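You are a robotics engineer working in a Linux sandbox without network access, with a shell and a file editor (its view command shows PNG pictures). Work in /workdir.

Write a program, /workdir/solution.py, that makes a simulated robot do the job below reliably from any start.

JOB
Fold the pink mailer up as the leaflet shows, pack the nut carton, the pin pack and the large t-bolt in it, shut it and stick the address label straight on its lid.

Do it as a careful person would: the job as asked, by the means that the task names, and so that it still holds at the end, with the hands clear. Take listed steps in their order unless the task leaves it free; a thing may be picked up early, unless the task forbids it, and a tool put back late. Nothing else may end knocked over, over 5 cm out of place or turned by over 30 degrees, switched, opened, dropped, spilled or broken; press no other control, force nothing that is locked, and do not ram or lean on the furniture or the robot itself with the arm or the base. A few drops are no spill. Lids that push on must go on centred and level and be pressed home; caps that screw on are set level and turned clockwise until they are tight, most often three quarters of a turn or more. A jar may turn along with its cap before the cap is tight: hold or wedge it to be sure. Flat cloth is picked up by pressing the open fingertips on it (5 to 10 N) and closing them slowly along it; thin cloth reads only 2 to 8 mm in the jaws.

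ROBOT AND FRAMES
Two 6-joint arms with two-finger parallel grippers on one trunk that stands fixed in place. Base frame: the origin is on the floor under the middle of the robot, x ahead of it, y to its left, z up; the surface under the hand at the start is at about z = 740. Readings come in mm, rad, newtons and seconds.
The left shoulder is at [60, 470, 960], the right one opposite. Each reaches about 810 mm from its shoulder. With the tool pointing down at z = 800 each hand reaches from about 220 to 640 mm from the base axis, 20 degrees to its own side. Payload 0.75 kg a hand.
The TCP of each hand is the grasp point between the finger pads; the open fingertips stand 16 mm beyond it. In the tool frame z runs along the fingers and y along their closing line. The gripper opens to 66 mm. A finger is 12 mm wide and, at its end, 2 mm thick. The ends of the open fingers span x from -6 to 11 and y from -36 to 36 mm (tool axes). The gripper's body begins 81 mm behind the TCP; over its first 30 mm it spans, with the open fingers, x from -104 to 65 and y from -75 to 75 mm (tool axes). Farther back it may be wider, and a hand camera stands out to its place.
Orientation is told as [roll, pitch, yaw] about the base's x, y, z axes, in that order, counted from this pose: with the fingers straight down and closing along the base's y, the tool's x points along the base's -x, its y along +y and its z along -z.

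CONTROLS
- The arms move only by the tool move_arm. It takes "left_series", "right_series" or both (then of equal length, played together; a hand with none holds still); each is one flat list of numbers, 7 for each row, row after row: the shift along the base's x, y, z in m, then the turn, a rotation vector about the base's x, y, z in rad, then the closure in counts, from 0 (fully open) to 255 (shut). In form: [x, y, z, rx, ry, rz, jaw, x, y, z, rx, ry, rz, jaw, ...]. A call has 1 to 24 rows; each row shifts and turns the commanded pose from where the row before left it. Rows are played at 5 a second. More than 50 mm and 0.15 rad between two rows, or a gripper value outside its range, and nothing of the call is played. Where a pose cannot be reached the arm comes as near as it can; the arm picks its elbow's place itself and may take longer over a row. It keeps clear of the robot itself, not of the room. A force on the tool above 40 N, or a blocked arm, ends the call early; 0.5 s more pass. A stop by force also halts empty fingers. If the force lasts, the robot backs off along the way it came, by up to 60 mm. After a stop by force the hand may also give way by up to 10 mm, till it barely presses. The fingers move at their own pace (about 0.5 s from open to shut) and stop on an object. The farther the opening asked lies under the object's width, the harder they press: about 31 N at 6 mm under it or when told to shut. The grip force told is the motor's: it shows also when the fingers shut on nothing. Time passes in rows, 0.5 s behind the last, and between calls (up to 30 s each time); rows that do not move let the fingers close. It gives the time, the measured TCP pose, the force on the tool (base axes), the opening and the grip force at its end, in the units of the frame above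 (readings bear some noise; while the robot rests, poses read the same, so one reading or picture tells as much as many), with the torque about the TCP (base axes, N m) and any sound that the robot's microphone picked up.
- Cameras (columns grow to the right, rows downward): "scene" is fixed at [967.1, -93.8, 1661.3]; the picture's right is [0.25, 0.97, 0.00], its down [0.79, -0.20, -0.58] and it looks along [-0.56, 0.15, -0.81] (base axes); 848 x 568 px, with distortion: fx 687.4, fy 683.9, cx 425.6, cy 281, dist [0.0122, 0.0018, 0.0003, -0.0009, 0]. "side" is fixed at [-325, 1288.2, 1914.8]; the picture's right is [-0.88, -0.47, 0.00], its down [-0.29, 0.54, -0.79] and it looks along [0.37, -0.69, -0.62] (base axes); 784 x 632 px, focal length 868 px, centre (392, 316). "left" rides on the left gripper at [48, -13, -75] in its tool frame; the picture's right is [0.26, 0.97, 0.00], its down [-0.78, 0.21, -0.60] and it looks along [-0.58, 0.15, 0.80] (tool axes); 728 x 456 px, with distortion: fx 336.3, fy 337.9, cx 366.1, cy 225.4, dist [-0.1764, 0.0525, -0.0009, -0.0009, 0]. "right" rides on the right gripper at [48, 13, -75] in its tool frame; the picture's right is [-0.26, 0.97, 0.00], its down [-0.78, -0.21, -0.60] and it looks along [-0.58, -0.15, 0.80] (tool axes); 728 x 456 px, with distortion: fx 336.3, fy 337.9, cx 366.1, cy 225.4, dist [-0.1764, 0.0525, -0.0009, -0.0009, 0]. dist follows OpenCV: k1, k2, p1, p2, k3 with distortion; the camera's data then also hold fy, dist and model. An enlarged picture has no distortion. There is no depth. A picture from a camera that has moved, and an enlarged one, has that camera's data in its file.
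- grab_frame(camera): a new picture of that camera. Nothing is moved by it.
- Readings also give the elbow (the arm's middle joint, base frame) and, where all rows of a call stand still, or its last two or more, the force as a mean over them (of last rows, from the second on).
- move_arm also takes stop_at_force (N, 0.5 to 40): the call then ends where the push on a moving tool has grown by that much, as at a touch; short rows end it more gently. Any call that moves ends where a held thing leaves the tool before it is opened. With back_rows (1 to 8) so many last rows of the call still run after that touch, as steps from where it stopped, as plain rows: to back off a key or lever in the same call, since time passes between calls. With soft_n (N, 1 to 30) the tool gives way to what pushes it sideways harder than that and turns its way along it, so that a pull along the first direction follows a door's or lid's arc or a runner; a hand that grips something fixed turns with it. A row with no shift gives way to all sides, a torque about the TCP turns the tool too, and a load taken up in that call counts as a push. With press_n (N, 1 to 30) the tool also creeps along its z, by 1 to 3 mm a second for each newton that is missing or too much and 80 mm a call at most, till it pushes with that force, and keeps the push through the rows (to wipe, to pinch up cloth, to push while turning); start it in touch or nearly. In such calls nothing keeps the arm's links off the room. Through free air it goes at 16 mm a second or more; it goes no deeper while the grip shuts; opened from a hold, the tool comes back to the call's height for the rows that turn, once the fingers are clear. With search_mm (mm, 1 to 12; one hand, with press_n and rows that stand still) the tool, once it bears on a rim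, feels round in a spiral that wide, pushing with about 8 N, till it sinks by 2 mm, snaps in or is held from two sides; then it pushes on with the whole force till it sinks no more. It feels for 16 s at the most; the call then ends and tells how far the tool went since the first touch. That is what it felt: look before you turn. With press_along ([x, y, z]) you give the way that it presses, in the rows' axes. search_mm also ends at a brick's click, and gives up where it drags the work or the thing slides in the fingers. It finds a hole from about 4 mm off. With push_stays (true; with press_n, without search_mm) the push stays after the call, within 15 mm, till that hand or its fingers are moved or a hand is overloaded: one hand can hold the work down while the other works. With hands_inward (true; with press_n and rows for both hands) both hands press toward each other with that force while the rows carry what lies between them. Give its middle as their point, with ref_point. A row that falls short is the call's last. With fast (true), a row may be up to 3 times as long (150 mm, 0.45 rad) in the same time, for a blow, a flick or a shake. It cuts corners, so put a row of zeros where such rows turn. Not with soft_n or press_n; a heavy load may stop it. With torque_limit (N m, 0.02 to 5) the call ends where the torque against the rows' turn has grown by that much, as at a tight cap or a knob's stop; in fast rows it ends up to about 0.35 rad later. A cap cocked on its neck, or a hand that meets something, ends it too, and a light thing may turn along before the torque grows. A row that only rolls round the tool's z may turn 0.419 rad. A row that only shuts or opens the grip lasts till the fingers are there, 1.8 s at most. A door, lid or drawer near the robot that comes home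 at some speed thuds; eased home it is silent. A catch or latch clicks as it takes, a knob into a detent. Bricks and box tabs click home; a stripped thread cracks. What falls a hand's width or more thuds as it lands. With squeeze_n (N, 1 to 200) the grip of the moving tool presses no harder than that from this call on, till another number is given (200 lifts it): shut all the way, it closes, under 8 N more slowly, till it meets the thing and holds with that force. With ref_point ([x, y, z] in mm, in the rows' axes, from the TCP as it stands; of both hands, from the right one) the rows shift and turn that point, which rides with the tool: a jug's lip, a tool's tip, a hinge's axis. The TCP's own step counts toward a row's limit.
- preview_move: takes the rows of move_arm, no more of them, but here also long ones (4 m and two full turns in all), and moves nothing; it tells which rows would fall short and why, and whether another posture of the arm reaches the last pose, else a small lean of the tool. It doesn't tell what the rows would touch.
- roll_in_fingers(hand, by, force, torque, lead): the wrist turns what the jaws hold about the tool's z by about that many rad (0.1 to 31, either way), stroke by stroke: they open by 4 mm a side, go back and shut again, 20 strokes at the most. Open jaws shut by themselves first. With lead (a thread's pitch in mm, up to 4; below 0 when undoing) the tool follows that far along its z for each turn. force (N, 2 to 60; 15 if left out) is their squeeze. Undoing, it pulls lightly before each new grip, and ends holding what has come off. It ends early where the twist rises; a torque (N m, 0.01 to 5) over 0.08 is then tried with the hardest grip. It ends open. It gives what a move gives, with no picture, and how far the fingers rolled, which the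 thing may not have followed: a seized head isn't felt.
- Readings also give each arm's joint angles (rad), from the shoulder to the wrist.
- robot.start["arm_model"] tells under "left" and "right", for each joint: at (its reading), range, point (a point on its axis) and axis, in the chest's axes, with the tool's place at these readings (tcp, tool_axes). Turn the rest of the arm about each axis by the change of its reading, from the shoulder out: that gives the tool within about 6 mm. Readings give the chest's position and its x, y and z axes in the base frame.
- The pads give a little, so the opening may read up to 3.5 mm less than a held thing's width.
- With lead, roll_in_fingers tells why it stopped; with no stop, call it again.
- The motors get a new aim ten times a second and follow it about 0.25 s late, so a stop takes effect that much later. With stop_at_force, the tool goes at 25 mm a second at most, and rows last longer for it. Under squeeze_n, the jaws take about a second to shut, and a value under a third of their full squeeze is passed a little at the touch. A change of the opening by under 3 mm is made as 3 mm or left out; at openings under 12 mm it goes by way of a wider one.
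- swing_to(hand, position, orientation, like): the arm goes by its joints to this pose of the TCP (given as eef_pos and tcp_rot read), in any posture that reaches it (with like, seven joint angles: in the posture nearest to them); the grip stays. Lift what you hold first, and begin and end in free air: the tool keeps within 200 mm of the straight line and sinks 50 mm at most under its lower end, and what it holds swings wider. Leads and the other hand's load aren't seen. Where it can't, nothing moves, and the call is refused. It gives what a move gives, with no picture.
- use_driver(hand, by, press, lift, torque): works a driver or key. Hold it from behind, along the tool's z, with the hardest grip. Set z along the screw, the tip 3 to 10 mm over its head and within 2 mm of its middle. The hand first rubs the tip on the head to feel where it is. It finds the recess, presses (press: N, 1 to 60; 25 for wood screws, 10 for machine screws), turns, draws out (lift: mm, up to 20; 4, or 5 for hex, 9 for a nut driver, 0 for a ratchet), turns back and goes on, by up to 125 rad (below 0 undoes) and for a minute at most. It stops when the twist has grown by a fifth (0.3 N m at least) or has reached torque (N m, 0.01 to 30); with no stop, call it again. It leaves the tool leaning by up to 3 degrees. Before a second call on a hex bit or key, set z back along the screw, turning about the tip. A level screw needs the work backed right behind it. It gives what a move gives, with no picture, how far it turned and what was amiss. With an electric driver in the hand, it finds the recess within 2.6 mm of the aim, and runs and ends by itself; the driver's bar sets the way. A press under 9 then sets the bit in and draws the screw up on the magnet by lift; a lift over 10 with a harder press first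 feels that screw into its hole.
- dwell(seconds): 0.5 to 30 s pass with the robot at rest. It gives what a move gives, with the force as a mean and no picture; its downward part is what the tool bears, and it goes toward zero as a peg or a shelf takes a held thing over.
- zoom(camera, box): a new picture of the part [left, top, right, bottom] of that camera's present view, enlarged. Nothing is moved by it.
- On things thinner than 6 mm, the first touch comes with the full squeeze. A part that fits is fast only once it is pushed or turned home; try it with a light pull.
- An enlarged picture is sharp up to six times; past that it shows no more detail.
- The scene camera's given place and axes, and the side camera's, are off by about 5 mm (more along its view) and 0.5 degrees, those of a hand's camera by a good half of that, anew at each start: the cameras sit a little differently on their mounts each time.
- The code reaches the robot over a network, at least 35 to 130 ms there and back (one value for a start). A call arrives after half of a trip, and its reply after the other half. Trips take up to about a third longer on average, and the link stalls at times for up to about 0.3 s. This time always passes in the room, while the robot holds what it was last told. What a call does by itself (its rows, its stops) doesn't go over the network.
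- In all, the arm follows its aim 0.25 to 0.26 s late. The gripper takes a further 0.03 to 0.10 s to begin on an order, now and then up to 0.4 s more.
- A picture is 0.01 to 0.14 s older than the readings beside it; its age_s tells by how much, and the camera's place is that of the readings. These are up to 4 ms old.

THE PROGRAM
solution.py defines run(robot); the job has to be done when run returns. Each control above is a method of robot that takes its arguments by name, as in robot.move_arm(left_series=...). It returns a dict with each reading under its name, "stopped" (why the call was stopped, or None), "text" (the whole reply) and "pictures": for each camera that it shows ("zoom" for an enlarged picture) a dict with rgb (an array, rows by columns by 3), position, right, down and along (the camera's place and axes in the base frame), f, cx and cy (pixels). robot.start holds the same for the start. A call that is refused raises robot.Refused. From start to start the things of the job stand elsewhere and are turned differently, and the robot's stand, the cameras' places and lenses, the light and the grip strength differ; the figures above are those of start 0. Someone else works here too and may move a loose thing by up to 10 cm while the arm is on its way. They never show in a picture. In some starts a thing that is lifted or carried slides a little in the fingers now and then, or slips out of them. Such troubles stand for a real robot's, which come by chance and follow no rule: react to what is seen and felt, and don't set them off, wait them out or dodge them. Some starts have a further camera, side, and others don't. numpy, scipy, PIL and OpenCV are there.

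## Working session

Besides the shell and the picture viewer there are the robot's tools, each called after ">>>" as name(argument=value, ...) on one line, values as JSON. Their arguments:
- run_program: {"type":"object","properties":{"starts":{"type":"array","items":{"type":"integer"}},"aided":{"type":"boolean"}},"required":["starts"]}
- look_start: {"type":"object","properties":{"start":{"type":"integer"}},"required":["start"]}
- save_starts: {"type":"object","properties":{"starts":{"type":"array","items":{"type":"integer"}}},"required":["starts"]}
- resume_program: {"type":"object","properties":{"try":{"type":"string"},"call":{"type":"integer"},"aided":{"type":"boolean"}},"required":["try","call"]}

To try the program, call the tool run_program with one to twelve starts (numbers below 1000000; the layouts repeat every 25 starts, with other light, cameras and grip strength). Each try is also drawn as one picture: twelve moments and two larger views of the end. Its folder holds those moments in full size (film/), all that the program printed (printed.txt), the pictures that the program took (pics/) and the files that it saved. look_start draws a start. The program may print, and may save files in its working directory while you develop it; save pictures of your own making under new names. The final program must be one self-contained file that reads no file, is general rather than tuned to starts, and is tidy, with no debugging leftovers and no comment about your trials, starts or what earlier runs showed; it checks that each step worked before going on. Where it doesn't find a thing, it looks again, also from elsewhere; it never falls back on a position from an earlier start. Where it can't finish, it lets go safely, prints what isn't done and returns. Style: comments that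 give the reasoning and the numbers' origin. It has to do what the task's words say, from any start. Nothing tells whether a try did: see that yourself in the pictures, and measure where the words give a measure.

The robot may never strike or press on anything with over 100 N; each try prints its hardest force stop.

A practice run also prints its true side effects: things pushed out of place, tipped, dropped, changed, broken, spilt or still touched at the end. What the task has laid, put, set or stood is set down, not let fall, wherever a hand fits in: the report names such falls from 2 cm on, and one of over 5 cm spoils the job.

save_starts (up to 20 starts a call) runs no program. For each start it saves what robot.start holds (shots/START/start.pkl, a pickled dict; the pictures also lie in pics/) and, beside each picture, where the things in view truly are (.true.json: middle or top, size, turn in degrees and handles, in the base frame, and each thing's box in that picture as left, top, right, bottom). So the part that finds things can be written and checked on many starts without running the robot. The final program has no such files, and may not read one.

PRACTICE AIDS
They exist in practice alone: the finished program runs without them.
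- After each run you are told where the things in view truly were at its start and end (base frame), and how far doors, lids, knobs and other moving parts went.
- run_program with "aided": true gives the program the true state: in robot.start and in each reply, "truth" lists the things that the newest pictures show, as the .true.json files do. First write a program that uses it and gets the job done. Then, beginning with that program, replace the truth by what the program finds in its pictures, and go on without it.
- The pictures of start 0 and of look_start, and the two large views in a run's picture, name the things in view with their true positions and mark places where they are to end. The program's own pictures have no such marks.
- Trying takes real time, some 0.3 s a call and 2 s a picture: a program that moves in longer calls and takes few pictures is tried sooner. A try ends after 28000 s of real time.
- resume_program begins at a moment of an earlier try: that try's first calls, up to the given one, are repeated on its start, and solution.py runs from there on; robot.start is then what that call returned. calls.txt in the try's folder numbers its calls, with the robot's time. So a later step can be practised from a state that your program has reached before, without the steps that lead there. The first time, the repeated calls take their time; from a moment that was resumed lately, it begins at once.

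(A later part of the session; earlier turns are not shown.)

```bash
cd /workdir; head -c 29000 src/f_fold.py
```

```text
# ---------------------------------------------------------------------------------------------
# Folding.
# ---------------------------------------------------------------------------------------------
def leaning_axes(lean, closing):
    """Tool axes with the hand's body leaning over by the level vector `lean` (its length in rad)."""
    return tool_axes(-turn(np.cross(UP, lean)) @ UP, closing)


def axes_across(closing, sideways, flip):
    """Tool axes for fingers that close exactly along `closing` and point as far down as that lets
    them, then swung by `sideways` about that line. flip (+1 or -1) is one of the two ways round."""
    closing = unit(closing)
    level = unit(np.cross(UP, closing))
    return tool_axes(np.cross(level, closing) * np.cos(sideways) - level * np.sin(sideways), flip * closing)


def finger_way(point, axes, finger, opening, order=None, push=(0, 0, 0)):
    """The waypoint that sets the lower corner of one fingertip (+1 or -1 along the tool's y) at a point."""
    corner = axes[:, 1] * finger * opening / 2 - axes[:, 0] * 5.5 * np.clip(axes[2, 0] / 0.05, -1, 1)
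    return Way(point - corner, axes, jaw_for(opening if order is None else order), push, np.cross(corner, push))


def pair_way(first, second, sideways, flip, order=None, push=(0, 0, 0)):
    """The waypoint that sets the two fingertips at two points."""
    opening = np.linalg.norm(first - second)
    return Way((first + second) / 2, axes_across(first - second, sideways, flip),
               jaw_for(opening if order is None else order), push)


def backed_off(way, by):
    return Way(way.tip + by * UP, way.axes, way.jaw)


def swings(most, step=0.2):
    """Options (cost, (sideways, flip)) for axes_across; upright is cheapest."""
    return [(s * s, (s, flip)) for s in np.arange(-most, most + 0.01, step) for flip in (1, -1)]


def on_own_side(*spots):
    return {hand: [(u, v * s) for u, v in spots] for hand, s in SIDE.items()}


class Press:
    """Holds the mailer by pressing shut fingertips on the flat card, at one of the spots (u, v) that
    are given for the hand that holds."""

    def __init__(self, mailer, spots, force=20):
        self.mailer, self.spots, self.force, self.touched = mailer, spots, force, []

    def options(self, hand):
        return [(0.15 * i + 0.6 * lean ** 2 + 0.2 * bearing ** 2, (spot, lean, bearing, yaw))
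                for i, spot in enumerate(self.spots[hand]) for lean in (0.15, 0.35, 0.55, 0.75)
                for bearing in (-0.9, -0.45, 0, 0.45, 0.9) for yaw in np.arange(8) * np.pi / 4]

    def stroke(self, hand, option):
        spot, lean, bearing, yaw = option
        point = self.mailer.frame(*spot, CARD)
        toward = about_z(bearing) @ unit((shoulder(hand) - point) * (1, 1, 0))
        way = finger_way(point, leaning_axes(lean * toward, about_z(yaw) @ toward), 0, 0)
        return [backed_off(way, 40), way]

    def take(self, rig, hand, way):
        rig.move({hand: backed_off(way, 6)}, step=15)
        rig.settle([hand], 2.5, 1)
        rig.move({hand: [way, Way(push=-self.force * UP)]}, step=4, free=False, rest=1)

    def release(self, rig, hand):
        way = rig[hand].goal
        rig.move({hand: [Way(), backed_off(way, 8)]}, step=4, free=False)
        rig.move({hand: backed_off(way, 40)})


class Pinch:
    """Holds the mailer by pinching a standing panel at one of the spots (u, v) and pressing it down."""
    force = 12

    def __init__(self, mailer, name, spots, opening=30, touched=(), centre=None):
        self.mailer, self.name, self.spots, self.opening = mailer, name, spots, opening
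        self.touched, self.centre = [name, *touched], centre

    def options(self, hand):
        return [(0.15 * i + 0.6 * cost, (spot, swing)) for i, spot in enumerate(self.spots) for cost, swing in swings(0.8, 0.1)]

    def stroke(self, hand, option):
        spot, swing = option
        normal = self.mailer.placing(self.name)[0][:, 2]
        way = Way(self.mailer.point(self.name, flat(spot)), axes_across(normal, *swing), jaw_for(self.opening))
        return [backed_off(way, by) for by in (55, 36, 18, 0)]

    def take(self, rig, hand, way):
        rig.move({hand: way}, step=12, squeeze_n=30)
        rig.settle([hand], 1.5, 2)
        rig.move({hand: [Way(jaw=SHUT)] * 5}, free=False)
        bear(rig, hand, way.tip if self.centre is None else self.centre, self.force)

    def release(self, rig, hand):
        let_go(rig, hand, self.opening)


def with_holder(rig, hands, mailer, name, options, stroke, hold, angles, touched=()):
    """Plans a stroke of one of the hands that takes a panel through the given angles, sets the other
    hand on the mailer and brings the first to the stroke's start. Gives that hand and its option."""
    card, rest = mailer.cloud(), mailer.cloud([*family(name), *hold.touched, *touched])
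    swept = np.vstack([mailer.bent({name: a}).cloud(hold.touched) for a in angles])

    def partner(holder, poses, limit):
        return choose(rig, holder, hold.options(holder), lambda o: hold.stroke(holder, o), swept, poses, limit=limit)

    hand, work, grip = best_pair(rig, hands, lambda h: choices(rig, h, options, stroke, rest, count=8), partner, name)
    holder = other_hand(hand)
    if min(p.gap_to_arm(posed_now(rig[hand])) for p in grip.poses) < 30:
        go_home(rig, hand, card)
    travel(rig, holder, grip.poses[0].q, grip.poses[0].way.jaw, card)
    hold.take(rig, holder, grip.poses[-1].way)
    travel(rig, hand, work.poses[0].q, work.poses[0].way.jaw, card)
    return hand, work.option


class Crease:
    """Places in the plane across a crease that lies on the table, at a distance `along` it."""

    def __init__(self, mailer, name, along=0.0):
        _, point, out, _ = PANELS[name]
        self.out = mailer.frame.way(*out, 0)
        self.line = np.cross(UP, self.out)
        self.origin = mailer.frame(flat(point)) + along * self.line

    def ray(self, angle):
        return self.out * np.cos(rad(angle)) + UP * np.sin(rad(angle))

    def at(self, angle, radius):
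        return self.origin + radius * self.ray(angle)


def felt_height(rig, hand, point, way):
    """Presses the fingertip that a waypoint has at a point down there, and tells how much too high it reads."""
    rig.move({hand: [backed_off(way, 5), way]}, step=8, free=False, rest=2)
    tip, axes = rig[hand].pose()
    rig.move({hand: backed_off(way, 6)}, step=8, free=False)
    return (tip + axes @ way.axes.T @ (point - way.tip) - point)[2]


def pinch_lift(rig, mailer, name, length, places, behind, end, squeeze):
    """Raises a panel that lies flat. One finger presses the card down just behind the crease, the
    other closes on the cut edge, and the hand rolls over the first with the edge stuck to the second."""
    press = 1.8 * squeeze * -UP

    def ways(option, shift=np.zeros(3), level=0.0):
        along, (sideways, flip) = option
        crease = Crease(mailer, name, along)
        pivot = crease.at(0, -behind) + CARD / 2 * UP

        def way(tilt, opening, order=None, push=(0, 0, 0)):
            return finger_way(pivot + shift, axes_across(crease.ray(tilt + level), sideways, flip), -flip, opening, order, push)

        # The outer finger stands a card's thickness lower, and bears 4 N.
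        tilt, order = -np.degrees(CARD / 66), length + behind - 15
        rest, standing, closed = way(tilt, 66), way(tilt, 66, 66, press), way(tilt, length + behind, order, press)
        for w in standing, closed:
            w.push, w.twist = w.push - 4 * UP, w.twist + np.cross(33 * crease.out, -4 * UP)
        lift = []
        for angle in np.r_[0, 2, np.arange(5, end + 1, 5)]:
            edge = crease.at(angle, length) - pivot
            tilt, span = np.degrees(np.arctan2(edge[2], edge @ crease.out)) - 0.7, np.linalg.norm(edge)
            lift.append(way(tilt, span, order, press))
        release = [way(tilt, span + 4, None, press)] * 3 + [way(tilt, span + 4), backed_off(way(tilt, span + 4), 12)]
        return [backed_off(rest, 45), backed_off(rest, 5)], [rest, standing], [closed] * 5, lift, release

    def stroke(option):
        land, down, _, lift, release = ways(option)
        return [land[0], down[0], lift[len(lift) // 2], release[-1]]

    options = [(0.1 * i + cost, (along, swing)) for i, along in enumerate(places) for cost, swing in swings(0.8)]
    card = mailer.cloud()
    hand, plan = best_hand(rig, SIDE, options, stroke, mailer.cloud(leave_out=[name]), name)
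    along, swing = plan.option
    crease = Crease(mailer, name, along)
    go_home(rig, other_hand(hand), card)
    travel(rig, hand, plan.poses[0].q, OPEN, card)
    rig.move({hand: backed_off(plan.poses[1].way, 12)}, step=12, squeeze_n=squeeze)
    # Both fingers have to bear, which takes a hand that is level to a degree. So each feels its ground first.
    outer, inner = (felt_height(rig, hand, point, finger_way(point, axes_across(crease.ray(-5 * finger), *swing), finger * swing[1], 66,
                                                             push=-12 * UP))
                    for finger, point in ((1, crease.at(0, 71 - behind) - CARD / 2 * UP), (-1, crease.at(0, -behind - 2) + CARD / 2 * UP)))
    rig.check(max(abs(outer), abs(inner)) < 7, f'the {name} does not lie where it should')
    for shift in (0, 2, 4):
        land, down, close, lift, release = ways(plan.option, shift * crease.out + inner * UP, np.degrees((outer - inner) / 66))
        rig.move({hand: land[1]}, step=12)
        rig.settle([hand])
        rig.move({hand: down}, step=3, free=False, rest=1)
        rig.move({hand: close}, free=False)
        if not rig.real or rig[hand].opening > length + behind - 8:
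            break
        # The outer finger stood on the card and has missed its edge.
        rig.move({hand: [Way(), backed_off(close[0], 6), land[1]]}, step=4, free=False, rest=2)
    else:
        raise Trouble(f'the fingers miss the edge of the {name}')
    rig.move({hand: lift}, step=4, free=False, rest=5)
    rig.move({hand: release}, step=6, free=False)
    rig.move({hand: backed_off(release[-1], 60)})


def sweep(rig, mailer, name, places, hold, path, angles, turn_at, seconds):
    """Pushes a raised panel over with the inner face of the trailing finger. path(crease) gives
    (place of that fingertip, opening, lean of the hand, push)."""
    def ways(option):
        along, (sideways, flip) = option
        crease = Crease(mailer, name, along)
        return [finger_way(point, axes_across(crease.ray(-lean), sideways, flip), flip, opening, push=push)
                for point, opening, lean, push in path(crease)]

    def stroke(option):
        way = ways(option)
        return [backed_off(way[0], 45), *way[::3], backed_off(way[-1], 30)]

    options = [(0.1 * i + 2 * cost, (along, swing)) for i, along in enumerate(places) for cost, swing in swings(0.6)]
    hand, option = with_holder(rig, SIDE, mailer, name, options, stroke, hold, angles)
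    way = ways(option)
    rig.move({hand: way[0]}, step=12)
    rig.settle([hand], 1.5, 2)
    rig.move({hand: way[1:turn_at]}, step=12, free=False)
    if seconds:
        rig.wait(seconds)
    rig.move({hand: way[turn_at:]}, step=16, free=False)
    rig.move({hand: backed_off(way[-1], 45)})
    hold.release(rig, other_hand(hand))


def fold_over(rig, mailer, name, length, places, spots, end, seconds, inset=12):
    """Folds a raised panel right over, since a crease keeps only about half of its bend."""
    start = mailer.angles[name]
    depth = min(inset, length * np.sin(rad(start)) - 3)

    def path(crease):
        yield crease.at(start, length) - depth * UP + 7 * crease.out, 66, 10, np.zeros(3)
        for a in np.linspace(start, 90, 9):
            yield (crease.at(a, length) - np.interp(a, (start, 70), (depth, inset)) * UP, np.interp(a, (50, 90), (66, 30)),
                   np.interp(a, (50, 90), (10, 3)), -np.interp(a, (30, 70), (4, 1)) * crease.out)
        for a in np.linspace(100, end, 8):
            yield (crease.at(a, length - inset) + np.interp(a, (120, 180), (0, CARD * 1.5)) * UP, 24, 3,
                   np.interp(a, (160, 178), (length / 25, 4)) * crease.ray(a + 90))
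        for a in np.linspace(end, 75, 6):
            yield crease.at(a, length - inset) + CARD * 1.5 * UP, np.interp(a, (75, 110), (36, 24)), 3, np.zeros(3)

    sweep(rig, mailer, name, places, Press(mailer, spots), path, np.linspace(start, end, 5), 18, seconds)


def fold_front(rig, mailer):
    """Held for some seconds, a crease keeps 0.59 of its bend. This one has to keep 86 to 91 degrees, or
    the side walls cannot be rolled in. If it came out short before, it is folded that much farther."""
    angle = mailer.angles['front']
    end = 150 + (min(88 - angle, 6) / 0.59 if angle > 70 else 0)
    fold_over(rig, mailer, 'front', 58.3, (-35, 35, -55, 55, -70, 70), on_own_side((22, 20), (22, 50)), end, 8)


def fold_back_ear(rig, side, mailer):
    # A side wall holds down only the ear next to it.
    spots = on_own_side((80, 20), (30, 20), (30, 50))
    spots[side] += on_own_side((30, 110), (-30, 125))[side]
    fold_over(rig, mailer, side + ' back ear', 49, (0,), spots, 178, 0.5, inset=10)


def fold_front_ear(rig, hand, mailer):
    """One finger stays outside the standing front wall while the other swings round the corner and
    pinches the ear against the wall's inside."""
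    s, name = SIDE[hand], hand + ' front ear'
    mailer = mailer.bent({'front': 82})

    def place(inward, beyond):
        return mailer.point('front', (-53.5 - 31, s * (83.7 + beyond), CARD / 2 + inward))

    behind = 40 * np.sin(rad(min(mailer.angles[name], 0))) - 23
    pairs = [((behind, 30), (-22, -32)), ((0, 30), (-20, -28)), ((18, 22), (-16, -26)), ((28, 6), (-12, -26)),
             ((27, -11), (-7, -26)), ((17, -23), (-3, -26)), ((8, -26), (-1, -26))]

    def ways(option):
        lean, flip = option
        level = [pair_way(place(*a), place(*b), 0, flip) for a, b in pairs]
        return [Way(w.tip, turn(np.cross(UP, lean * mailer.frame.way(0, s, 0))) @ w.axes, w.jaw) for w in level]

    def stroke(option):
        way = ways(option)
        return [backed_off(way[0], 45), *way[::2], backed_off(way[-1], 45)]

    hold = Pinch(mailer.bent({'front': 80}), 'front', [(-101, -v * s) for v in (44, 54)], 24)
    options = [(lean + 4 * lean ** 2, (lean, flip)) for lean in (0, 0.1, 0.2, 0.3, 0.4) for flip in (1, -1)]
    way = ways(with_holder(rig, [hand], mailer, name, options, stroke, hold, (0, 90))[1])
    rig.move({hand: way[0]}, step=15, squeeze_n=20)
    rig.move({hand: way[1:] + [Way(jaw=SHUT)] * 5}, step=14, free=False)
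    rig.move({hand: way[-1:1:-1]}, step=16, free=False)
    rig.move({hand: backed_off(way[2], 45)})
    hold.release(rig, other_hand(hand))


def ear_way(mailer, hand, angle, lean, flip, jaw=SHUT):
    """The waypoint for a grip on a back ear with the back wall at an angle; lean is toward the front."""
    name = hand + ' back ear'
    point = mailer.bent({'back': angle}).point(name, flat((53.5 + 40, SIDE[hand] * (83.7 + 22))))
    return Way(point, axes_across(mailer.frame.way(0, 1, 0), rad(lean), flip), jaw)


def raise_back(rig, hand, mailer, keep=False):
    """Takes the back wall up by its ear, till it stays half up or, with `keep`, till the hand holds it
    upright. The hand has to turn with the wall and cannot turn a whole right angle, so it takes the
    wall part of the way, lets it set and grips anew."""
    def ways(option):
        first, last, flip = option
        start = mailer.angles['back']
        return [ear_way(mailer, hand, start + by, first + by, flip) for by in np.linspace(0, last - first, 9)]

    def stroke(option):
        way = ways(option)
        return [Way(way[0].tip - 55 * way[0].axes[:, 2], way[0].axes, jaw_for(26)), *way[::2]]

    hold, holder = Press(mailer, on_own_side((-10, 110), (-10, 30), (-25, 130))), other_hand(hand)
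    for stage in range(6):
        rest = 90 - mailer.angles['back']
        spans = {min(span, rest) for span in (64, 52, 42)}
        options = [(0.05 * (max(spans) - span) + (span < rest) + 0.02 * abs(50 - last), (last - span, last, flip))
                   for span in spans for last in (54, 44, 34) for flip in (1, -1) if last - span > -15]
        if stage == 0:
            option = with_holder(rig, [hand], mailer, 'back', options, stroke, hold, (90 - rest, 60, 90))[1]
        else:
            _, plan = best_hand(rig, [hand], options, stroke, mailer.cloud(family('back')), 'back', [posed_now(rig[holder])])
            travel(rig, hand, plan.poses[0].q, plan.poses[0].way.jaw, mailer.cloud())
            option = plan.option
        way, span = ways(option), option[1] - option[0]
        rig.move({hand: Way(way[0].tip, way[0].axes, jaw_for(26))}, step=14, squeeze_n=40)
        rig.settle([hand], 1.2, 2)
        rig.move({hand: [Way(jaw=SHUT)] * 5}, free=False)
        rig.move({hand: way[1:]}, step=14, free=False)
        if keep and span > rest - 0.1:
            bear(rig, hand, mailer.frame(45, 40 * SIDE[hand], 0), 10)
            hold.release(rig, holder)
            return mailer.bent({'back': 90})
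        # A crease takes its set in some seconds. Led back, the wall does not snap out of the fingers.
        rig.wait(6)
        kept = 0.52 * (90 - rest + span)
        back = ear_way(mailer, hand, kept + 8, option[1] - 0.92 * kept + 8, option[2])
        rig.move({hand: [w for w, a in zip(way, np.linspace(90 - rest, 90 - rest + span, 9)) if a > kept + 8][::-1] + [back]},
                 step=14, free=False)
        let_go(rig, hand, away=-55 * back.axes[:, 2])
        mailer = survey(rig, mailer.bent({'back': kept}), {'back': (0, 75)}, [hand])
        # Below some 35 degrees the lid would tip the blank over backward.
        if not keep and mailer.angles['back'] > 39:
            return hold.release(rig, holder)
    raise Trouble('the back wall does not stay up')


def form_box(rig, hand, mailer):
    """One hand holds the back wall up while the other rolls its side in and then holds that."""
    other = other_hand(hand)
    mailer = survey(rig, raise_back(rig, hand, mailer, keep=True), {}, [other])
    close_side(rig, other, mailer, True)
    let_go(rig, hand)
    mailer = survey(rig, mailer.bent(finished_side(other)), {}, [hand])
    close_side(rig, hand, mailer, False)
    for each in SIDE:
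        let_go(rig, each)


def finished_side(side):
    return dict.fromkeys(['front', 'back'] + [f'{side} {part}' for part in ('front ear', 'back ear', 'outer', 'top', 'inner')], 90)


def bear(rig, hand, point, force):
    """Makes a hand that grips the mailer press it on the table, with the load centred at the point."""
    push = -force * UP
    rig.move({hand: Way(push=push, twist=np.cross(point - rig[hand].goal.tip, push))}, free=False, rest=2)


class Side(Crease):
    """A side in cross-section: the outer wall, the 5 mm wide top and the inner wall."""

    def __init__(self, mailer, hand):
        super().__init__(mailer, hand + ' outer', 18 * SIDE[hand])
        self.mailer, self.hand = mailer, hand
        self.outer, self.top, self.inner = (mailer.angles[f'{hand} {part}'] for part in ('outer', 'top', 'inner'))

    def on_inner(self, outer, top, inner, length):
        """A point on the outside of the inner wall."""
        slope = outer + top + inner
        return self.at(outer, 57.5) + 5 * self.ray(outer + top) + length * self.ray(slope) + CARD / 2 * self.ray(slope - 90)

    def way(self, swing, finger, point, opening, lean, order=None, push=(0, 0, 0)):
        """finger is 1 for the outer one and -1 for the inner one; the hand leans outward."""
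        return finger_way(point, axes_across(self.ray(-lean), *swing), finger * swing[1], opening, order, push)

    def begin(self, rig, stroke):
        """Chooses a swing for the stroke and brings the hand to its start."""
        hand = self.hand
        card = self.mailer.cloud(family(hand + ' outer') + [hand + ' front ear', hand + ' back ear'])
        _, plan = best_hand(rig, [hand], swings(0.4, 0.1), stroke, card, hand + ' wall', [posed_now(rig[other_hand(hand)])], 12)
        travel(rig, hand, plan.poses[0].q, plan.poses[0].way.jaw, self.mailer.cloud())
        return plan.option


def stand_side(rig, hand, mailer):
    """Lifts a side by its raised edge, pinches it and holds it upright till it stays half up."""
    side = Side(mailer, hand)
    edge = side.on_inner(side.outer, side.top, side.inner, 57)

    def ways(swing):
        lift = [side.way(swing, 1, edge - min(12, edge[2] - TABLE - 4) * UP + 7 * side.out, 66, 15)]
        lift += [side.way(swing, 1, side.on_inner(side.outer + (32 - side.outer) * t, 5 * t, side.inner + (45 - side.inner) * t, 57) - 13 * UP,
                          66, 15 - 5 * t, push=-(4.5 - 3 * t) * side.out) for t in np.linspace(0, 1, 9)]
        grip = [side.way(swing, 1, side.on_inner(32, 5, 45, 44), opening, 8) for opening in (44, 22, CARD)] + [Way(jaw=SHUT)] * 4
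        stand = [side.way(swing, 1, side.on_inner(a, 0, np.interp(a, (32, 90), (50, 3)), 43), CARD, np.interp(a, (32, 90), (8, 0)), 0)
                 for a in np.linspace(38, 90, 8)]
        leave = [side.way(swing, 1, side.on_inner(*at), opening, lean) for *at, opening, lean in
                 ((84, 0, 3, 43, 24, 0), (70, 0, 8, 48, 40, 4), (50, 0, 15, 58, 40, 8))]
        return lift, grip, stand, leave + [backed_off(leave[-1], 35)]

    def stroke(swing):
        lift, _, stand, leave = ways(swing)
        return [backed_off(lift[0], 60), lift[0], lift[-1], stand[-1], leave[-1]]

    lift, grip, stand, leave = ways(side.begin(rig, stroke))
    rig.move({hand: lift[0]}, step=12, squeeze_n=10)
    rig.settle([hand], 1.5, 2)
    rig.move({hand: lift[1:] + grip}, step=12, free=False)
    rig.move({hand: stand}, step=12, free=False)
    rig.wait(6)
    rig.move({hand: leave}, step=20, free=False)


def roll_side(rig, hand, mailer):
    """Pushes a side that stands half up against the ears and rolls its inner wall in over them.
    The tabs reach their slots only if the first of the two creases at the top takes its whole right
    angle. A push far from them bends the second one, so the finger keeps close till the first is bent."""
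    side, near = Side(mailer, hand), 11

    def ways(swing):
        if side.inner < 50:
            edge = side.on_inner(side.outer - 4, 0, 15, 57)
            come = [side.way(swing, -1, edge + 20 * side.out + z * UP, 40, 12) for z in (30, TABLE + 72 - edge[2])]
            roll = [side.way(swing, -1, side.on_inner(outer, 3, 22, near), 40, lean) for outer, lean in ((75, 16), (90, 20))]
        else:
            # It was rolled before and has sprung back. The outer finger stands it up again.
            roll = [side.way(swing, 1, side.at(outer, 47) + side.ray(outer - 90), opening, lean)
                    for outer, opening, lean in ((side.outer - 4, 46, 33), (70, 36, 28), (90, 30, 26))]
            come = [Way(roll[0].tip + 12 * side.out + z * UP, roll[0].axes, roll[0].jaw) for z in (55, 4)]
        for top, bend, length, lean in ((12, 36, near, 22), (27, 38, near, 24), (42, 40, near, 26), (57, 40, near, 26),
                                        (72, 40, near, 26), (85, 40, near, 25), *[(93, 42, near, 24)] * 8,
                                        (93, 54, 18, 18), (92, 66, 27, 12), (91, 78, 36, 6), (90, 88, 42, 2))[4 * (side.inner >= 50):]:
            point, fold = side.on_inner(90, top, bend, length), top + bend
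            opening = ((side.origin - point) @ side.out + CARD / 2 + np.interp(fold, (45, 90), (20, 0))) / np.cos(rad(lean))
            # A crease yields to about 75 N mm. Past the level, the outer finger takes the sideways part.
            normal = 75 / (length + 5) * side.ray(180 + fold)
            push = normal[2] * UP + min(normal @ side.out, -1.5) * side.out
            roll.append(side.way(swing, -1, point, opening, lean, push=push))
        return come, roll

    def stroke(swing):
        come, roll = ways(swing)
        return [*come, *roll[:7:2], *roll[-5::2]]

    swing = side.begin(rig, stroke)
    come, roll = ways(swing)
    rig.move({hand: come[1]}, step=15, squeeze_n=40)
    rig.settle([hand], 1.5, 2)
    clicks = rig.clicks
    rig.move({hand: roll[:-4]}, step=10, free=False)
    rig.move({hand: roll[-4:]}, step=10, free=False)
    if snap_tabs(rig, hand, mailer, swing, clicks):
        return True
    # The hand leaves as it came, so that the side springs back no faster than it.
    rig.move({hand: [Way(w.tip + 3 * UP, w.axes, w.jaw) for w in roll[-1:-5:-1]]
              + [side.way(swing, 1, side.at(outer, 50) + 2 * side.out, 44, 26) for outer in (88, 70, 48)]}, step=12, free=False)
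    rig.move({hand: Way(rig[hand].goal.tip + 10 * side.out + 60 * UP)})
    return False


def right_front(rig, hand, mailer):
    """A crease stays where it is put within some 14 degrees, and the front wall is left leaning out
    by the work on its ears. They then stand too high for the side to close, so it is pushed upright."""
    def ways(option):
        v, lean, roll = option
        axes = leaning_axes(lean * mailer.frame.way(0, SIDE[hand], 0), mailer.frame.way(1, 0, 0)) @ about_z(roll)
        way = Way(mailer.frame(-70, v * SIDE[hand], 48), axes, SHUT)
        edge = mailer.frame([(-54.3, by, 58.3) for by in range(-84, 85, 3)])
        way.tip += mailer.frame.way(hand_gap(way, edge) / 0.93, 0, 0)
        return [Way(way.tip + mailer.frame.way(*by), axes, SHUT) for by in ((-28, 0, 50), (-28, 0, 0), (5, 0, 0))]

    options = [(0.01 * (60 - v) + lean ** 2, (v, lean, roll)) for v in (60, 40) for lean in (0, 0.2, 0.4, 0.6)
               for roll in np.arange(4) * np.pi / 2]
    _, plan = best_hand(rig, [hand], options, ways, mailer.cloud(family('front')), 'front', [posed_now(rig[other_hand(hand)])])
    above, behind, home = ways(plan.option)
    travel(rig, hand, plan.poses[0].q, SHUT, mailer.cloud())
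    rig.move({hand: behind}, step=15)
    rig.move({hand: [home, Way(), Way(), between(home, behind, 0.5), above]}, step=8, free=False)


def close_side(rig, hand, mailer, first):
    """Stands a side up and rolls it in. The other hand holds the mailer."""
    outer, top, inner = (f'{hand} {part}' for part in ('outer', 'top', 'inner'))
    for _ in range(6):
        if mailer.angles[outer] < 33:
            stand_side(rig, hand, mailer)
            mailer = mailer.bent({outer: 46, top: 2, inner: 21})
        else:
            if first:
                right_front(rig, hand, mailer)
            if roll_side(rig, hand, mailer):
                return
            mailer, first = mailer.bent({outer: 51, top: 35, inner: 70}), True
        mailer = survey(rig, mailer, {outer: (-3, 66)}, [hand])
    raise Trouble(f'the {hand} side does not close')


def snap_tabs(rig, hand, mailer, swing, clicks):
    """Pinches the double wall and lets the fingers slide down it. The outer wall stands on the base,
    so only the inner one is dragged along, till its two tabs click into their slots."""
    s = SIDE[hand]
    axes = axes_across(mailer.frame.way(0, s, 0), *swing)
    high, low = (mailer.frame(-18, 83 * s, z) for z in (21, 11))
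    rig.move({hand: [Way(jaw=SHUT)] * 5}, free=False)
    for squeeze in (12, 18, 10):
        rig.move({hand: [Way(high, axes, jaw_for(10))] + [Way(jaw=SHUT)] * 7}, step=6, free=False, squeeze_n=squeeze)
        rig.move({hand: [Way(push=-1.2 * squeeze * UP), Way(low, push=-1.2 * squeeze * UP)]}, step=2, free=False, rest=2)
        if rig.clicks - clicks >= 2:
            rig.move({hand: [Way(push=-10 * UP)] * 3}, free=False, squeeze_n=30)
            bear(rig, hand, mailer.frame(-10, 55 * s, 0), 10)
            return True
        rig.move({hand: [Way()] * 2 + [Way(jaw=jaw_for(10))] * 4}, free=False)
    return False


def let_go(rig, hand, opening=26, away=55 * UP):
    way = rig[hand].goal
    rig.move({hand: [Way(), Way(), Way(jaw=jaw_for(opening))]}, free=False, rest=3)
    rig.move({hand: Way(way.tip + away)}, step=15)
```

```bash
cd /workdir; cat src/e_view.py src/i_main.py
```

```text
# ---------------------------------------------------------------------------------------------
# Looking round.
# ---------------------------------------------------------------------------------------------
def arm_axes(hand, point, lean, swing=0.0, roll=0.0):
    """Tool axes told from the upright plane through the shoulder and a point."""
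    d = point - shoulder(hand)
    return about_z(np.arctan2(d[1], d[0])) @ about_x(swing) @ about_y(-lean) @ DOWN_TOOL @ about_z(roll)


def reach_toward(arm, tip, axes):
    """Joint angles for a pose, or for the nearest one on the way to the middle of the arm's reach."""
    middle = shoulder(arm.hand) + vec(270, -170 * SIDE[arm.hand], 30)
    for share in np.arange(0, 1.01, 0.04):
        q = arm.joints_for(tip + share * (middle - tip), axes)
        if q is not None and q[2] > 0.55 and q[4] > 0.3 and (q > JOINT_MIN + 0.1).all() and (q < JOINT_MAX - 0.1).all():
            return q
    raise Trouble(f'the {arm.hand} hand does not get near {np.round(tip)}')


def set_lookouts(rig, frame):
    """Each hand waits 235 mm to its side of the mailer, where its camera sees it between the open fingers."""
    for hand, s in SIDE.items():
        tip = vec(np.clip(frame.origin[0] - 30, 290, 360), frame.origin[1] + 235 * s, 950)
        rig[hand].lookout = reach_toward(rig[hand], tip, about_z(-1.4 * s) @ about_y(-0.42) @ DOWN_TOOL)


def look_down(rig, hand, point, distance, card=()):
    """Sets a hand's camera so that it has the point in the upper part of its picture, clear of the fingers."""
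    def stroke(option):
        axes = arm_axes(hand, point, *option)
        return [Way(point - axes @ (vec(42, 0, -91) + distance * vec(-0.24, 0, 0.97)), axes, OPEN)]

    options = [(2 * (lean + 0.1) ** 2 + 2 * swing ** 2 + 0.3 * roll ** 2, (lean, swing, roll))
               for lean in np.arange(-0.2, 0.9, 0.15) for swing in (-0.3, 0, 0.3) for roll in (-0.7, 0, 0.7)]
    go_home(rig, other_hand(hand), card)
    plan = choose(rig, hand, options, stroke, card, [posed_now(rig[other_hand(hand)])])
    if plan:
        travel(rig, hand, plan.poses[0].q, OPEN, card)
    return bool(plan)


# Tip (u, v, height) over the blank, then lean, swing and roll, for the left hand; mirrored for the right.
CALIBRATION_POSES = [((-40, 130, 230), 0.1, 0, -0.6), ((-60, 110, 150), 0.45, 0.3, -0.9), ((-40, 40, 140), 0.35, -0.3, 0),
                     ((60, 100, 130), 0.1, 0.25, 0.7), ((20, 190, 130), 0.55, -0.1, 0.2), ((-30, 120, 210), -0.1, -0.2, -0.3)]


def view_from(rig, hand, points=None):
    return View(rig.look(hand) if points is None else rig.look_at(hand, points), posed_now(rig[hand]).way)


def around(points, margin):
    return block_rims(points.min(0) - (margin, margin, 0), points.max(0) + (margin, margin, 0), 30)


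def find_blank(rig):
    """The rough frame of the flat blank, seen with the hands at several places if need be."""
    for y in (0, -120, 120):
        set_lookouts(rig, Frame(360, y, 0))
        for hand in sorted(SIDE, key=lambda h: -rig[h].tcp[1] * SIDE[h]):
            go_home(rig, hand)
        blank, share = rough_blank([rig.look(name) for name in ('scene', *SIDE)])
        if share > 0.6:
            return blank
    raise Trouble('the mailer is not to be seen')


def calibrate(rig):
    """Finds the blank, and fits the errors of both arms to pictures of it. Gives the mailer and the views."""
    for _ in range(3):
        blank, taken = find_blank(rig), []
        set_lookouts(rig, blank)
        go_home(rig, 'right')
        for hand, s in SIDE.items():
            arm = rig[hand]
            for pose in CALIBRATION_POSES + [None]:
                q = arm.lookout
                if pose:
                    (u, v, z), lean, swing, roll = pose
                    tip = blank(u, v * s, z)
                    tip[0] = max(tip[0], 260)
                    q = reach_toward(arm, tip, arm_axes(hand, tip, lean, swing * s, roll * s))
                travel(rig, hand, q, OPEN)
                told = Camera(rig.robot.grab_frame(camera=hand)['pictures'][hand])
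                found = camera_from_blank(told, blank)
                if found:
                    taken.append((hand, (arm.q, arm.tcp, arm.tcp_axes), told, *found))
        if min(sum(each[0] == hand for each in taken) for hand in SIDE) < 5:
            continue
        blank, misfit = fit_arms(rig, taken, blank)
        for arm in rig.arms.values():
            arm.goal = Way(*arm.pose(), OPEN)
        # Pictures that do not agree mean that the blank was moved between them.
        if np.percentile(misfit, 80) < 12:
            set_lookouts(rig, blank)
            return Mailer(blank), [View(rig[hand].true_camera(told, state), Way(*rig[hand].pose(state[0]), OPEN))
                                   for hand, state, told, *_ in taken]
    raise Trouble('the pictures of the mailer do not agree')


def survey(rig, mailer, loose, hands=SIDE):
    """Takes the hands to their lookouts and gives the mailer as they see it; see fit_mailer."""
    for attempt in range(4):
        for hand in hands:
            go_home(rig, hand, mailer.cloud())
        if not rig.real:
            return mailer
        states = [mailer] + [mailer.bent({name: a}) for name, angles in loose.items() for a in angles]
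        points = around(np.vstack([state.point(*each) for state in states for each in zip(PANELS, CORNERS)]), 15 + 100 * attempt)
        cameras = [rig.look_at(hand, points) for hand in hands] + [rig.look('scene') for _ in range(attempt > 1)]
        seen, sights = fit_mailer(cameras, mailer, loose)
        shift, mailer = np.linalg.norm(seen.frame.origin - mailer.frame.origin), seen
        # A mailer that has shifted far may be cut off in the enlarged pictures, so they are taken again.
        if shift < 20 and attempt != 2 and min(sight.share(seen) for sight in sights) > 0.75:
            return seen
        set_lookouts(rig, seen.frame)
    raise Trouble('the mailer does not look as it should')


# Places that the cameras are aimed at to search the table, each hand's own side first.
SEARCH_AIMS = [(350, 290), (620, 130), (260, 250), (480, 330), (330, 30)]


def support(rig, mailer, point):
    """The level on which an item at this point lies."""
    board = rig.room.frames.get(BOARD)
    if board and (np.abs(board.local(point)[:2]) < (60, 95)).all():
        return TABLE + 12
    return TABLE + CARD * in_box(mailer, point)


def in_box(mailer, point):
    return (np.abs(mailer.frame.local(point)[:2]) < (50, 78)).all()


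def spot(rig, mailer, thing, views, near=None):
    """The frame of a thing in the views, within 150 mm of `near` if that is given, or None."""
    allowed = CELLS[..., 0] > 180
    if near:
        allowed &= np.linalg.norm(CELLS - near(thing.middle)[:2], axis=2) < 150
    frame = search(thing, views, near.origin[2] if near else TABLE, allowed)
    if thing in ITEMS:
        frame.origin[2] = support(rig, mailer, frame.origin)
    frame, share = refine(thing, views, frame)
    return frame if share > (0.4 if near else 0.25) else None


def locate(rig, mailer, thing, hand, views=None):
    """Looks closely at a thing where it was last seen. If it is not there, both hands search the table
    for it; their pictures are added to `views`."""
    card, views = mailer.cloud(), [] if views is None else views

    def confirm(guess):
        for each in (hand, other_hand(hand)) if guess else ():
            if look_down(rig, each, guess(thing.middle), 330 if thing is FEEDER else 420, card):
                return spot(rig, mailer, thing, [view_from(rig, each, around(guess(thing.rims), 45))], guess)

    frame = confirm(rig.room.frames.get(thing))
    for each, (x, y) in ((each, aim) for each in (hand, other_hand(hand)) for aim in SEARCH_AIMS):
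        if frame:
            rig.room = rig.room.having(thing, frame)
            return frame
        if look_down(rig, each, vec(x, y * SIDE[each] - 90 * (each == 'right'), TABLE), 460, card):
            views.append(view_from(rig, each))
            frame = confirm(spot(rig, mailer, thing, views[-1:]))
    raise Trouble(f'the {thing.name} is not to be seen')


def look_round(rig, mailer, views):
    """Finds the board with its items, the label's feeder and the leaflet."""
    for hand, things in (('left', [BOARD, *ITEMS]), ('right', [FEEDER])):
        locate(rig, mailer, things[0], hand, views)
        view = view_from(rig, hand, around(rig.room.frames[things[0]](things[0].rims), 45))
        for item in things[1:]:
            frame = spot(rig, mailer, item, [view], rig.room.frames[BOARD])
            rig.room = rig.room.having(item, frame) if frame else rig.room
        if look_down(rig, hand, vec(650, -75 + 125 * SIDE[hand], TABLE), 460):
            views.append(view_from(rig, hand))
        go_home(rig, hand)
    known = [mailer.point(*each) for each in zip(PANELS, CORNERS)]
    known += [frame(around(thing.rims, 35)) for thing, frame in rig.room.frames.items()]
    rig.room = Room(rig.room.frames, find_clutter(views, known))


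# ---------------------------------------------------------------------------------------------
# Sliding the mailer to where the hands have room for their work.
# ---------------------------------------------------------------------------------------------
def part_way(start, end, share):
    return Frame(*(start.origin + share * (end.origin - start.origin))[:2], start.yaw + share * wrap(end.yaw - start.yaw))


def distance(a, b):
    """How far the outer parts of the mailer move between two frames."""
    return np.linalg.norm(a.origin - b.origin) + 130 * abs(wrap(a.yaw - b.yaw))


def carried(way, start, end, push=(0, 0, 0)):
    return Way(end(start.local(way.tip)), end.axes @ start.axes.T @ way.axes, way.jaw, push)


def is_boxed(mailer):
    return min(mailer.angles[side + ' outer'] for side in SIDE) > 80


def slide(rig, mailer, goal):
    """Two hands slide the flat card by pressing on it, as fingers cling to it better than the table
    does (0.4 of the load). One hand takes the finished box by a side wall."""
    start, boxed = mailer.frame, is_boxed(mailer)
    spots = on_own_side((5, 115), (-25, 120), (20, 60), *([(165, 55), (80, 55)] if mailer.angles['back'] < 3 else []))
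    holds = {hand: wall_pinch(mailer, hand) if boxed else Press(mailer, spots, 10) for hand in SIDE}

    def plans(hand, others=(), count=1, limit=9.0):
        def stroke(option):
            ways = holds[hand].stroke(hand, option)
            return ways + [carried(way, start, goal) for way in (ways[-1], ways[0])]
        return choices(rig, hand, holds[hand].options(hand), stroke, mailer.cloud(holds[hand].touched), others, count, limit)

    if boxed:
        grips = dict(sorted(((hand, plan) for hand in SIDE for plan in plans(hand)), key=lambda each: each[1].cost)[:1])
    else:
        hand, first, second = best_pair(rig, ['left'], lambda hand: plans(hand, count=4),
                                        lambda hand, others, limit: next(iter(plans(hand, others, 1, limit)), None), 'mailer', 12)
        grips = {hand: first, other_hand(hand): second}
    if not grips:
        raise Trouble('the hands cannot get at the box')
    paths = {}
    for hand, plan in grips.items():
        way = plan.poses[-3].way
        travel(rig, hand, plan.poses[0].q, way.jaw, mailer.cloud())
        holds[hand].take(rig, hand, way)
        pull = 0.4 * unit(carried(way, start, goal).tip - way.tip + 1e-6)
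        paths[hand] = [carried(way, start, part_way(start, goal, share), (0, 0, 0) if boxed else 10 * (pull - UP))
                       for share in np.linspace(0, 1, 7)]
    rig.move(paths, step=7, free=False, rest=2)
    for hand in grips:
        holds[hand].release(rig, hand)
    set_lookouts(rig, goal)


def route(rig, mailer, goal):
    """Frames by way of which the mailer gets to the goal without meeting anything, or None."""
    start = mailer.frame
    rims = np.vstack([start.local(mailer.point(name, RIMS[name])) for name in PANELS])
    least = min(rig.room.gap(start(rims)) - 2, 6)
    if rig.room.gap(goal(rims)) < 10:
        return None
    (x0, y0), (x1, y1) = start.origin[:2], goal.origin[:2]
    for corners in ([], [(x0, y0, goal.yaw)], [(x1, y1, start.yaw)], [(x0, y1, goal.yaw)], [(x1, y0, start.yaw)]):
        frames = [start, *(Frame(*corner) for corner in corners), goal]
        if all(rig.room.gap(part_way(a, b, share)(rims)) >= least for a, b in zip(frames, frames[1:]) for share in np.linspace(0, 1, 9)):
            return frames[1:]


def slide_to(rig, mailer, goal):
    for frame in route(rig, mailer, goal):
        for _ in range(6):
            left = distance(mailer.frame, frame)
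            if left < 9:
                break
            end = part_way(mailer.frame, frame, 1 / np.ceil(left / 110))
            slide(rig, mailer, end)
            mailer = survey(rig, Mailer(end, mailer.angles), {})
    return mailer


# ---------------------------------------------------------------------------------------------
# The job.
# ---------------------------------------------------------------------------------------------
class Step:
    """acts: the ways to do it, as functions of the rig and the mailer. It is done when the panel of
    its name stands at `least` degrees or more; `usual` are the angles that it should leave, and
    `loose` the ranges of those that are measured after it."""

    def __init__(self, what, acts, panel=None, least=None, usual=(), loose=()):
        self.what, self.acts, self.panel, self.least, self.usual, self.loose = what, acts, panel, least, dict(usual), dict(loose)
        self.attempts, self.finished = 0, False

    def done(self, mailer):
        return mailer.angles[self.panel] >= self.least if self.panel else self.finished


def bend(what, panel, least, usual, *acts, loose=()):
    return Step(f'{what} the {panel}', acts, panel, least, {panel: usual}, {panel: (-9, min(usual + 30, 111)), **dict(loose)})


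def on(side, act):
    return lambda rig, m: act(rig, side, m)


def by_either_hand(act):
    return [on(hand, act) for hand in SIDE]


def creasing_steps():
    def lift(name, least, usual, *how):
        return bend('lift', name, least, usual, lambda rig, m: pinch_lift(rig, m, name, *how))

    steps = [lift(side + ' inner', 12, 20, 56.8, (0,), 5.5, 45, 10) for side in SIDE]
    steps += [lift('front', 6.5, 10, 58.3, (-40, 40, -65, 65), 3.5, 35, 12),
              bend('fold', 'front', 85, 88, fold_front, loose={side + ' front ear': (-30, 12) for side in SIDE})]
    for side in SIDE:
        steps += [lift(side + ' back ear', 8, 15, 49, (0,), 8, 35, 9), bend('fold', side + ' back ear', 80, 92, on(side, fold_back_ear))]
    return steps + [bend('raise', 'back', 36, 45, *by_either_hand(raise_back))]


def forming_steps():
    steps = [bend('fold', side + ' front ear', 80, 92, on(side, fold_front_ear), loose={'front': (66, 99)}) for side in SIDE]
    return steps + [Step('form the box', by_either_hand(form_box), usual={**finished_side('left'), **finished_side('right')},
                         loose={'lid': (-12, 12)})]


def packing_steps():
    return [Step(f'pack the {item.name}', [lambda rig, m, item=item: pack(rig, m, item)]) for item in ITEMS]


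def shutting_steps():
    def flap(hand):
        return lambda rig, m: fold_on_lid(rig, hand, m, 'flap', [(215.5, v * SIDE[hand]) for v in (30, 45)], 40,
                                          LidPinch(m, other_hand(hand)), 118, 2)

    def wing(hand):
        return lambda rig, m: fold_on_lid(rig, hand, m, hand + ' wing', [(u, 77.5 * SIDE[hand]) for u in (150, 158)], 36,
                                          wall_pinch(m, other_hand(hand)), 175, 0)

    upright = {'lid': (-12, 24)}
    return [bend('fold', 'flap', 45, 63, *map(flap, SIDE), loose=upright),
            *(bend('fold', side + ' wing', 80, 88, wing(side), loose=upright) for side in SIDE),
            bend('lower', 'lid', 28, 42, lower_lid, loose={'flap': (42, 90)}),
            Step('shut the lid', [shut_lid], 'lid', 86, {'lid': 90, 'flap': 90}, {'lid': (30, 96), 'flap': (42, 99)}),
            Step('stick the label on', [stick_label]), Step('press the label down', [press_label])]


def rehearse(rig, mailer, step):
    """The cost of the cheapest way to do a step, and that way."""
    best = np.inf, None
    for act in step.acts:
        rehearsal = Rehearsal(rig, mailer.frame)
        try:
            act(rehearsal, mailer)
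        except Trouble:
            continue
        if rehearsal.cost < best[0]:
            best = rehearsal.cost, act
    return best


def best_place(rig, mailer, steps):
    """Where the most of the steps can be done one after the other, at the least cost."""
    def worth(frame):
        state, total = Mailer(frame, mailer.angles), 0.0
        for step in steps:
            cost = rehearse(rig, state, step)[0]
            if cost == np.inf:
                break
            total, state = total + 10 - cost ** 2 / 10, state.bent(step.usual)
        return total

    def promise(frame):
        x, y = frame.origin[:2]
        return ((x - 380) / 45) ** 2 + (y / 80) ** 2 + (frame.yaw / 0.3) ** 2 + distance(frame, mailer.frame) / 200

    frames = [Frame(x, y, rad(yaw)) for x in range(300, 421, 10) for y in range(-200, 101, 10) for yaw in range(-36, 37, 4)]
    tried = [(worth(mailer.frame) + 2, mailer.frame)]
    for frame in sorted(frames, key=promise):
        if len(tried) > 10 or max(total for total, _ in tried) > 8.5 * len(steps):
            break
        if all(distance(frame, other) > 25 for _, other in tried) and route(rig, mailer, frame):
            tried.append((worth(frame), frame))
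    return max(tried, key=lambda each: each[0])[1]


def withdraw(rig):
    """After trouble: lets go and lifts the hands off the work."""
    for hand, arm in rig.arms.items():
        arm.stop()
        arm.load = NO_LOAD
        if arm.goal.tip[2] < TABLE + 190:
            try:
                let_go(rig, hand, min(arm.opening + 14, 66), 60 * unit(UP - arm.goal.axes[:, 2]))
            except Trouble as trouble:
                print(trouble)


def work_through(rig, mailer, steps):
    """Does the first step that is not done, looks at the result, and so on till all are done."""
    settled = False
    while left := [step for step in steps if not step.done(mailer)]:
        step, usual = left[0], {}
        step.attempts += 1
        if step.attempts > 5:
            raise Trouble(f'could not {step.what}')
        try:
            act = settled and rehearse(rig, mailer, step)[1]
            if not act:
                goal, settled = best_place(rig, mailer, left), True
                if goal is not mailer.frame:
                    mailer = slide_to(rig, mailer, goal)
                act = rehearse(rig, mailer, step)[1] or step.acts[0]
            act(rig, mailer)
            step.finished, usual = True, step.usual
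        except Trouble as trouble:
            print(f'{step.what}: {trouble}')
            withdraw(rig)
        mailer = survey(rig, mailer.bent(usual), step.loose)
    return mailer


def run(robot):
    rig, stages = Rig(robot), [creasing_steps(), forming_steps(), packing_steps(), shutting_steps()]
    try:
        mailer, views = calibrate(rig)
        look_round(rig, mailer, views)
        mailer = survey(rig, mailer, {})
        for steps in stages:
            mailer = work_through(rig, mailer, steps)
    except (Trouble, robot.Refused) as trouble:
        print(f'Giving up: {trouble}. Not done:', ', '.join(step.what for steps in stages for step in steps if not step.finished))
        withdraw(rig)
```

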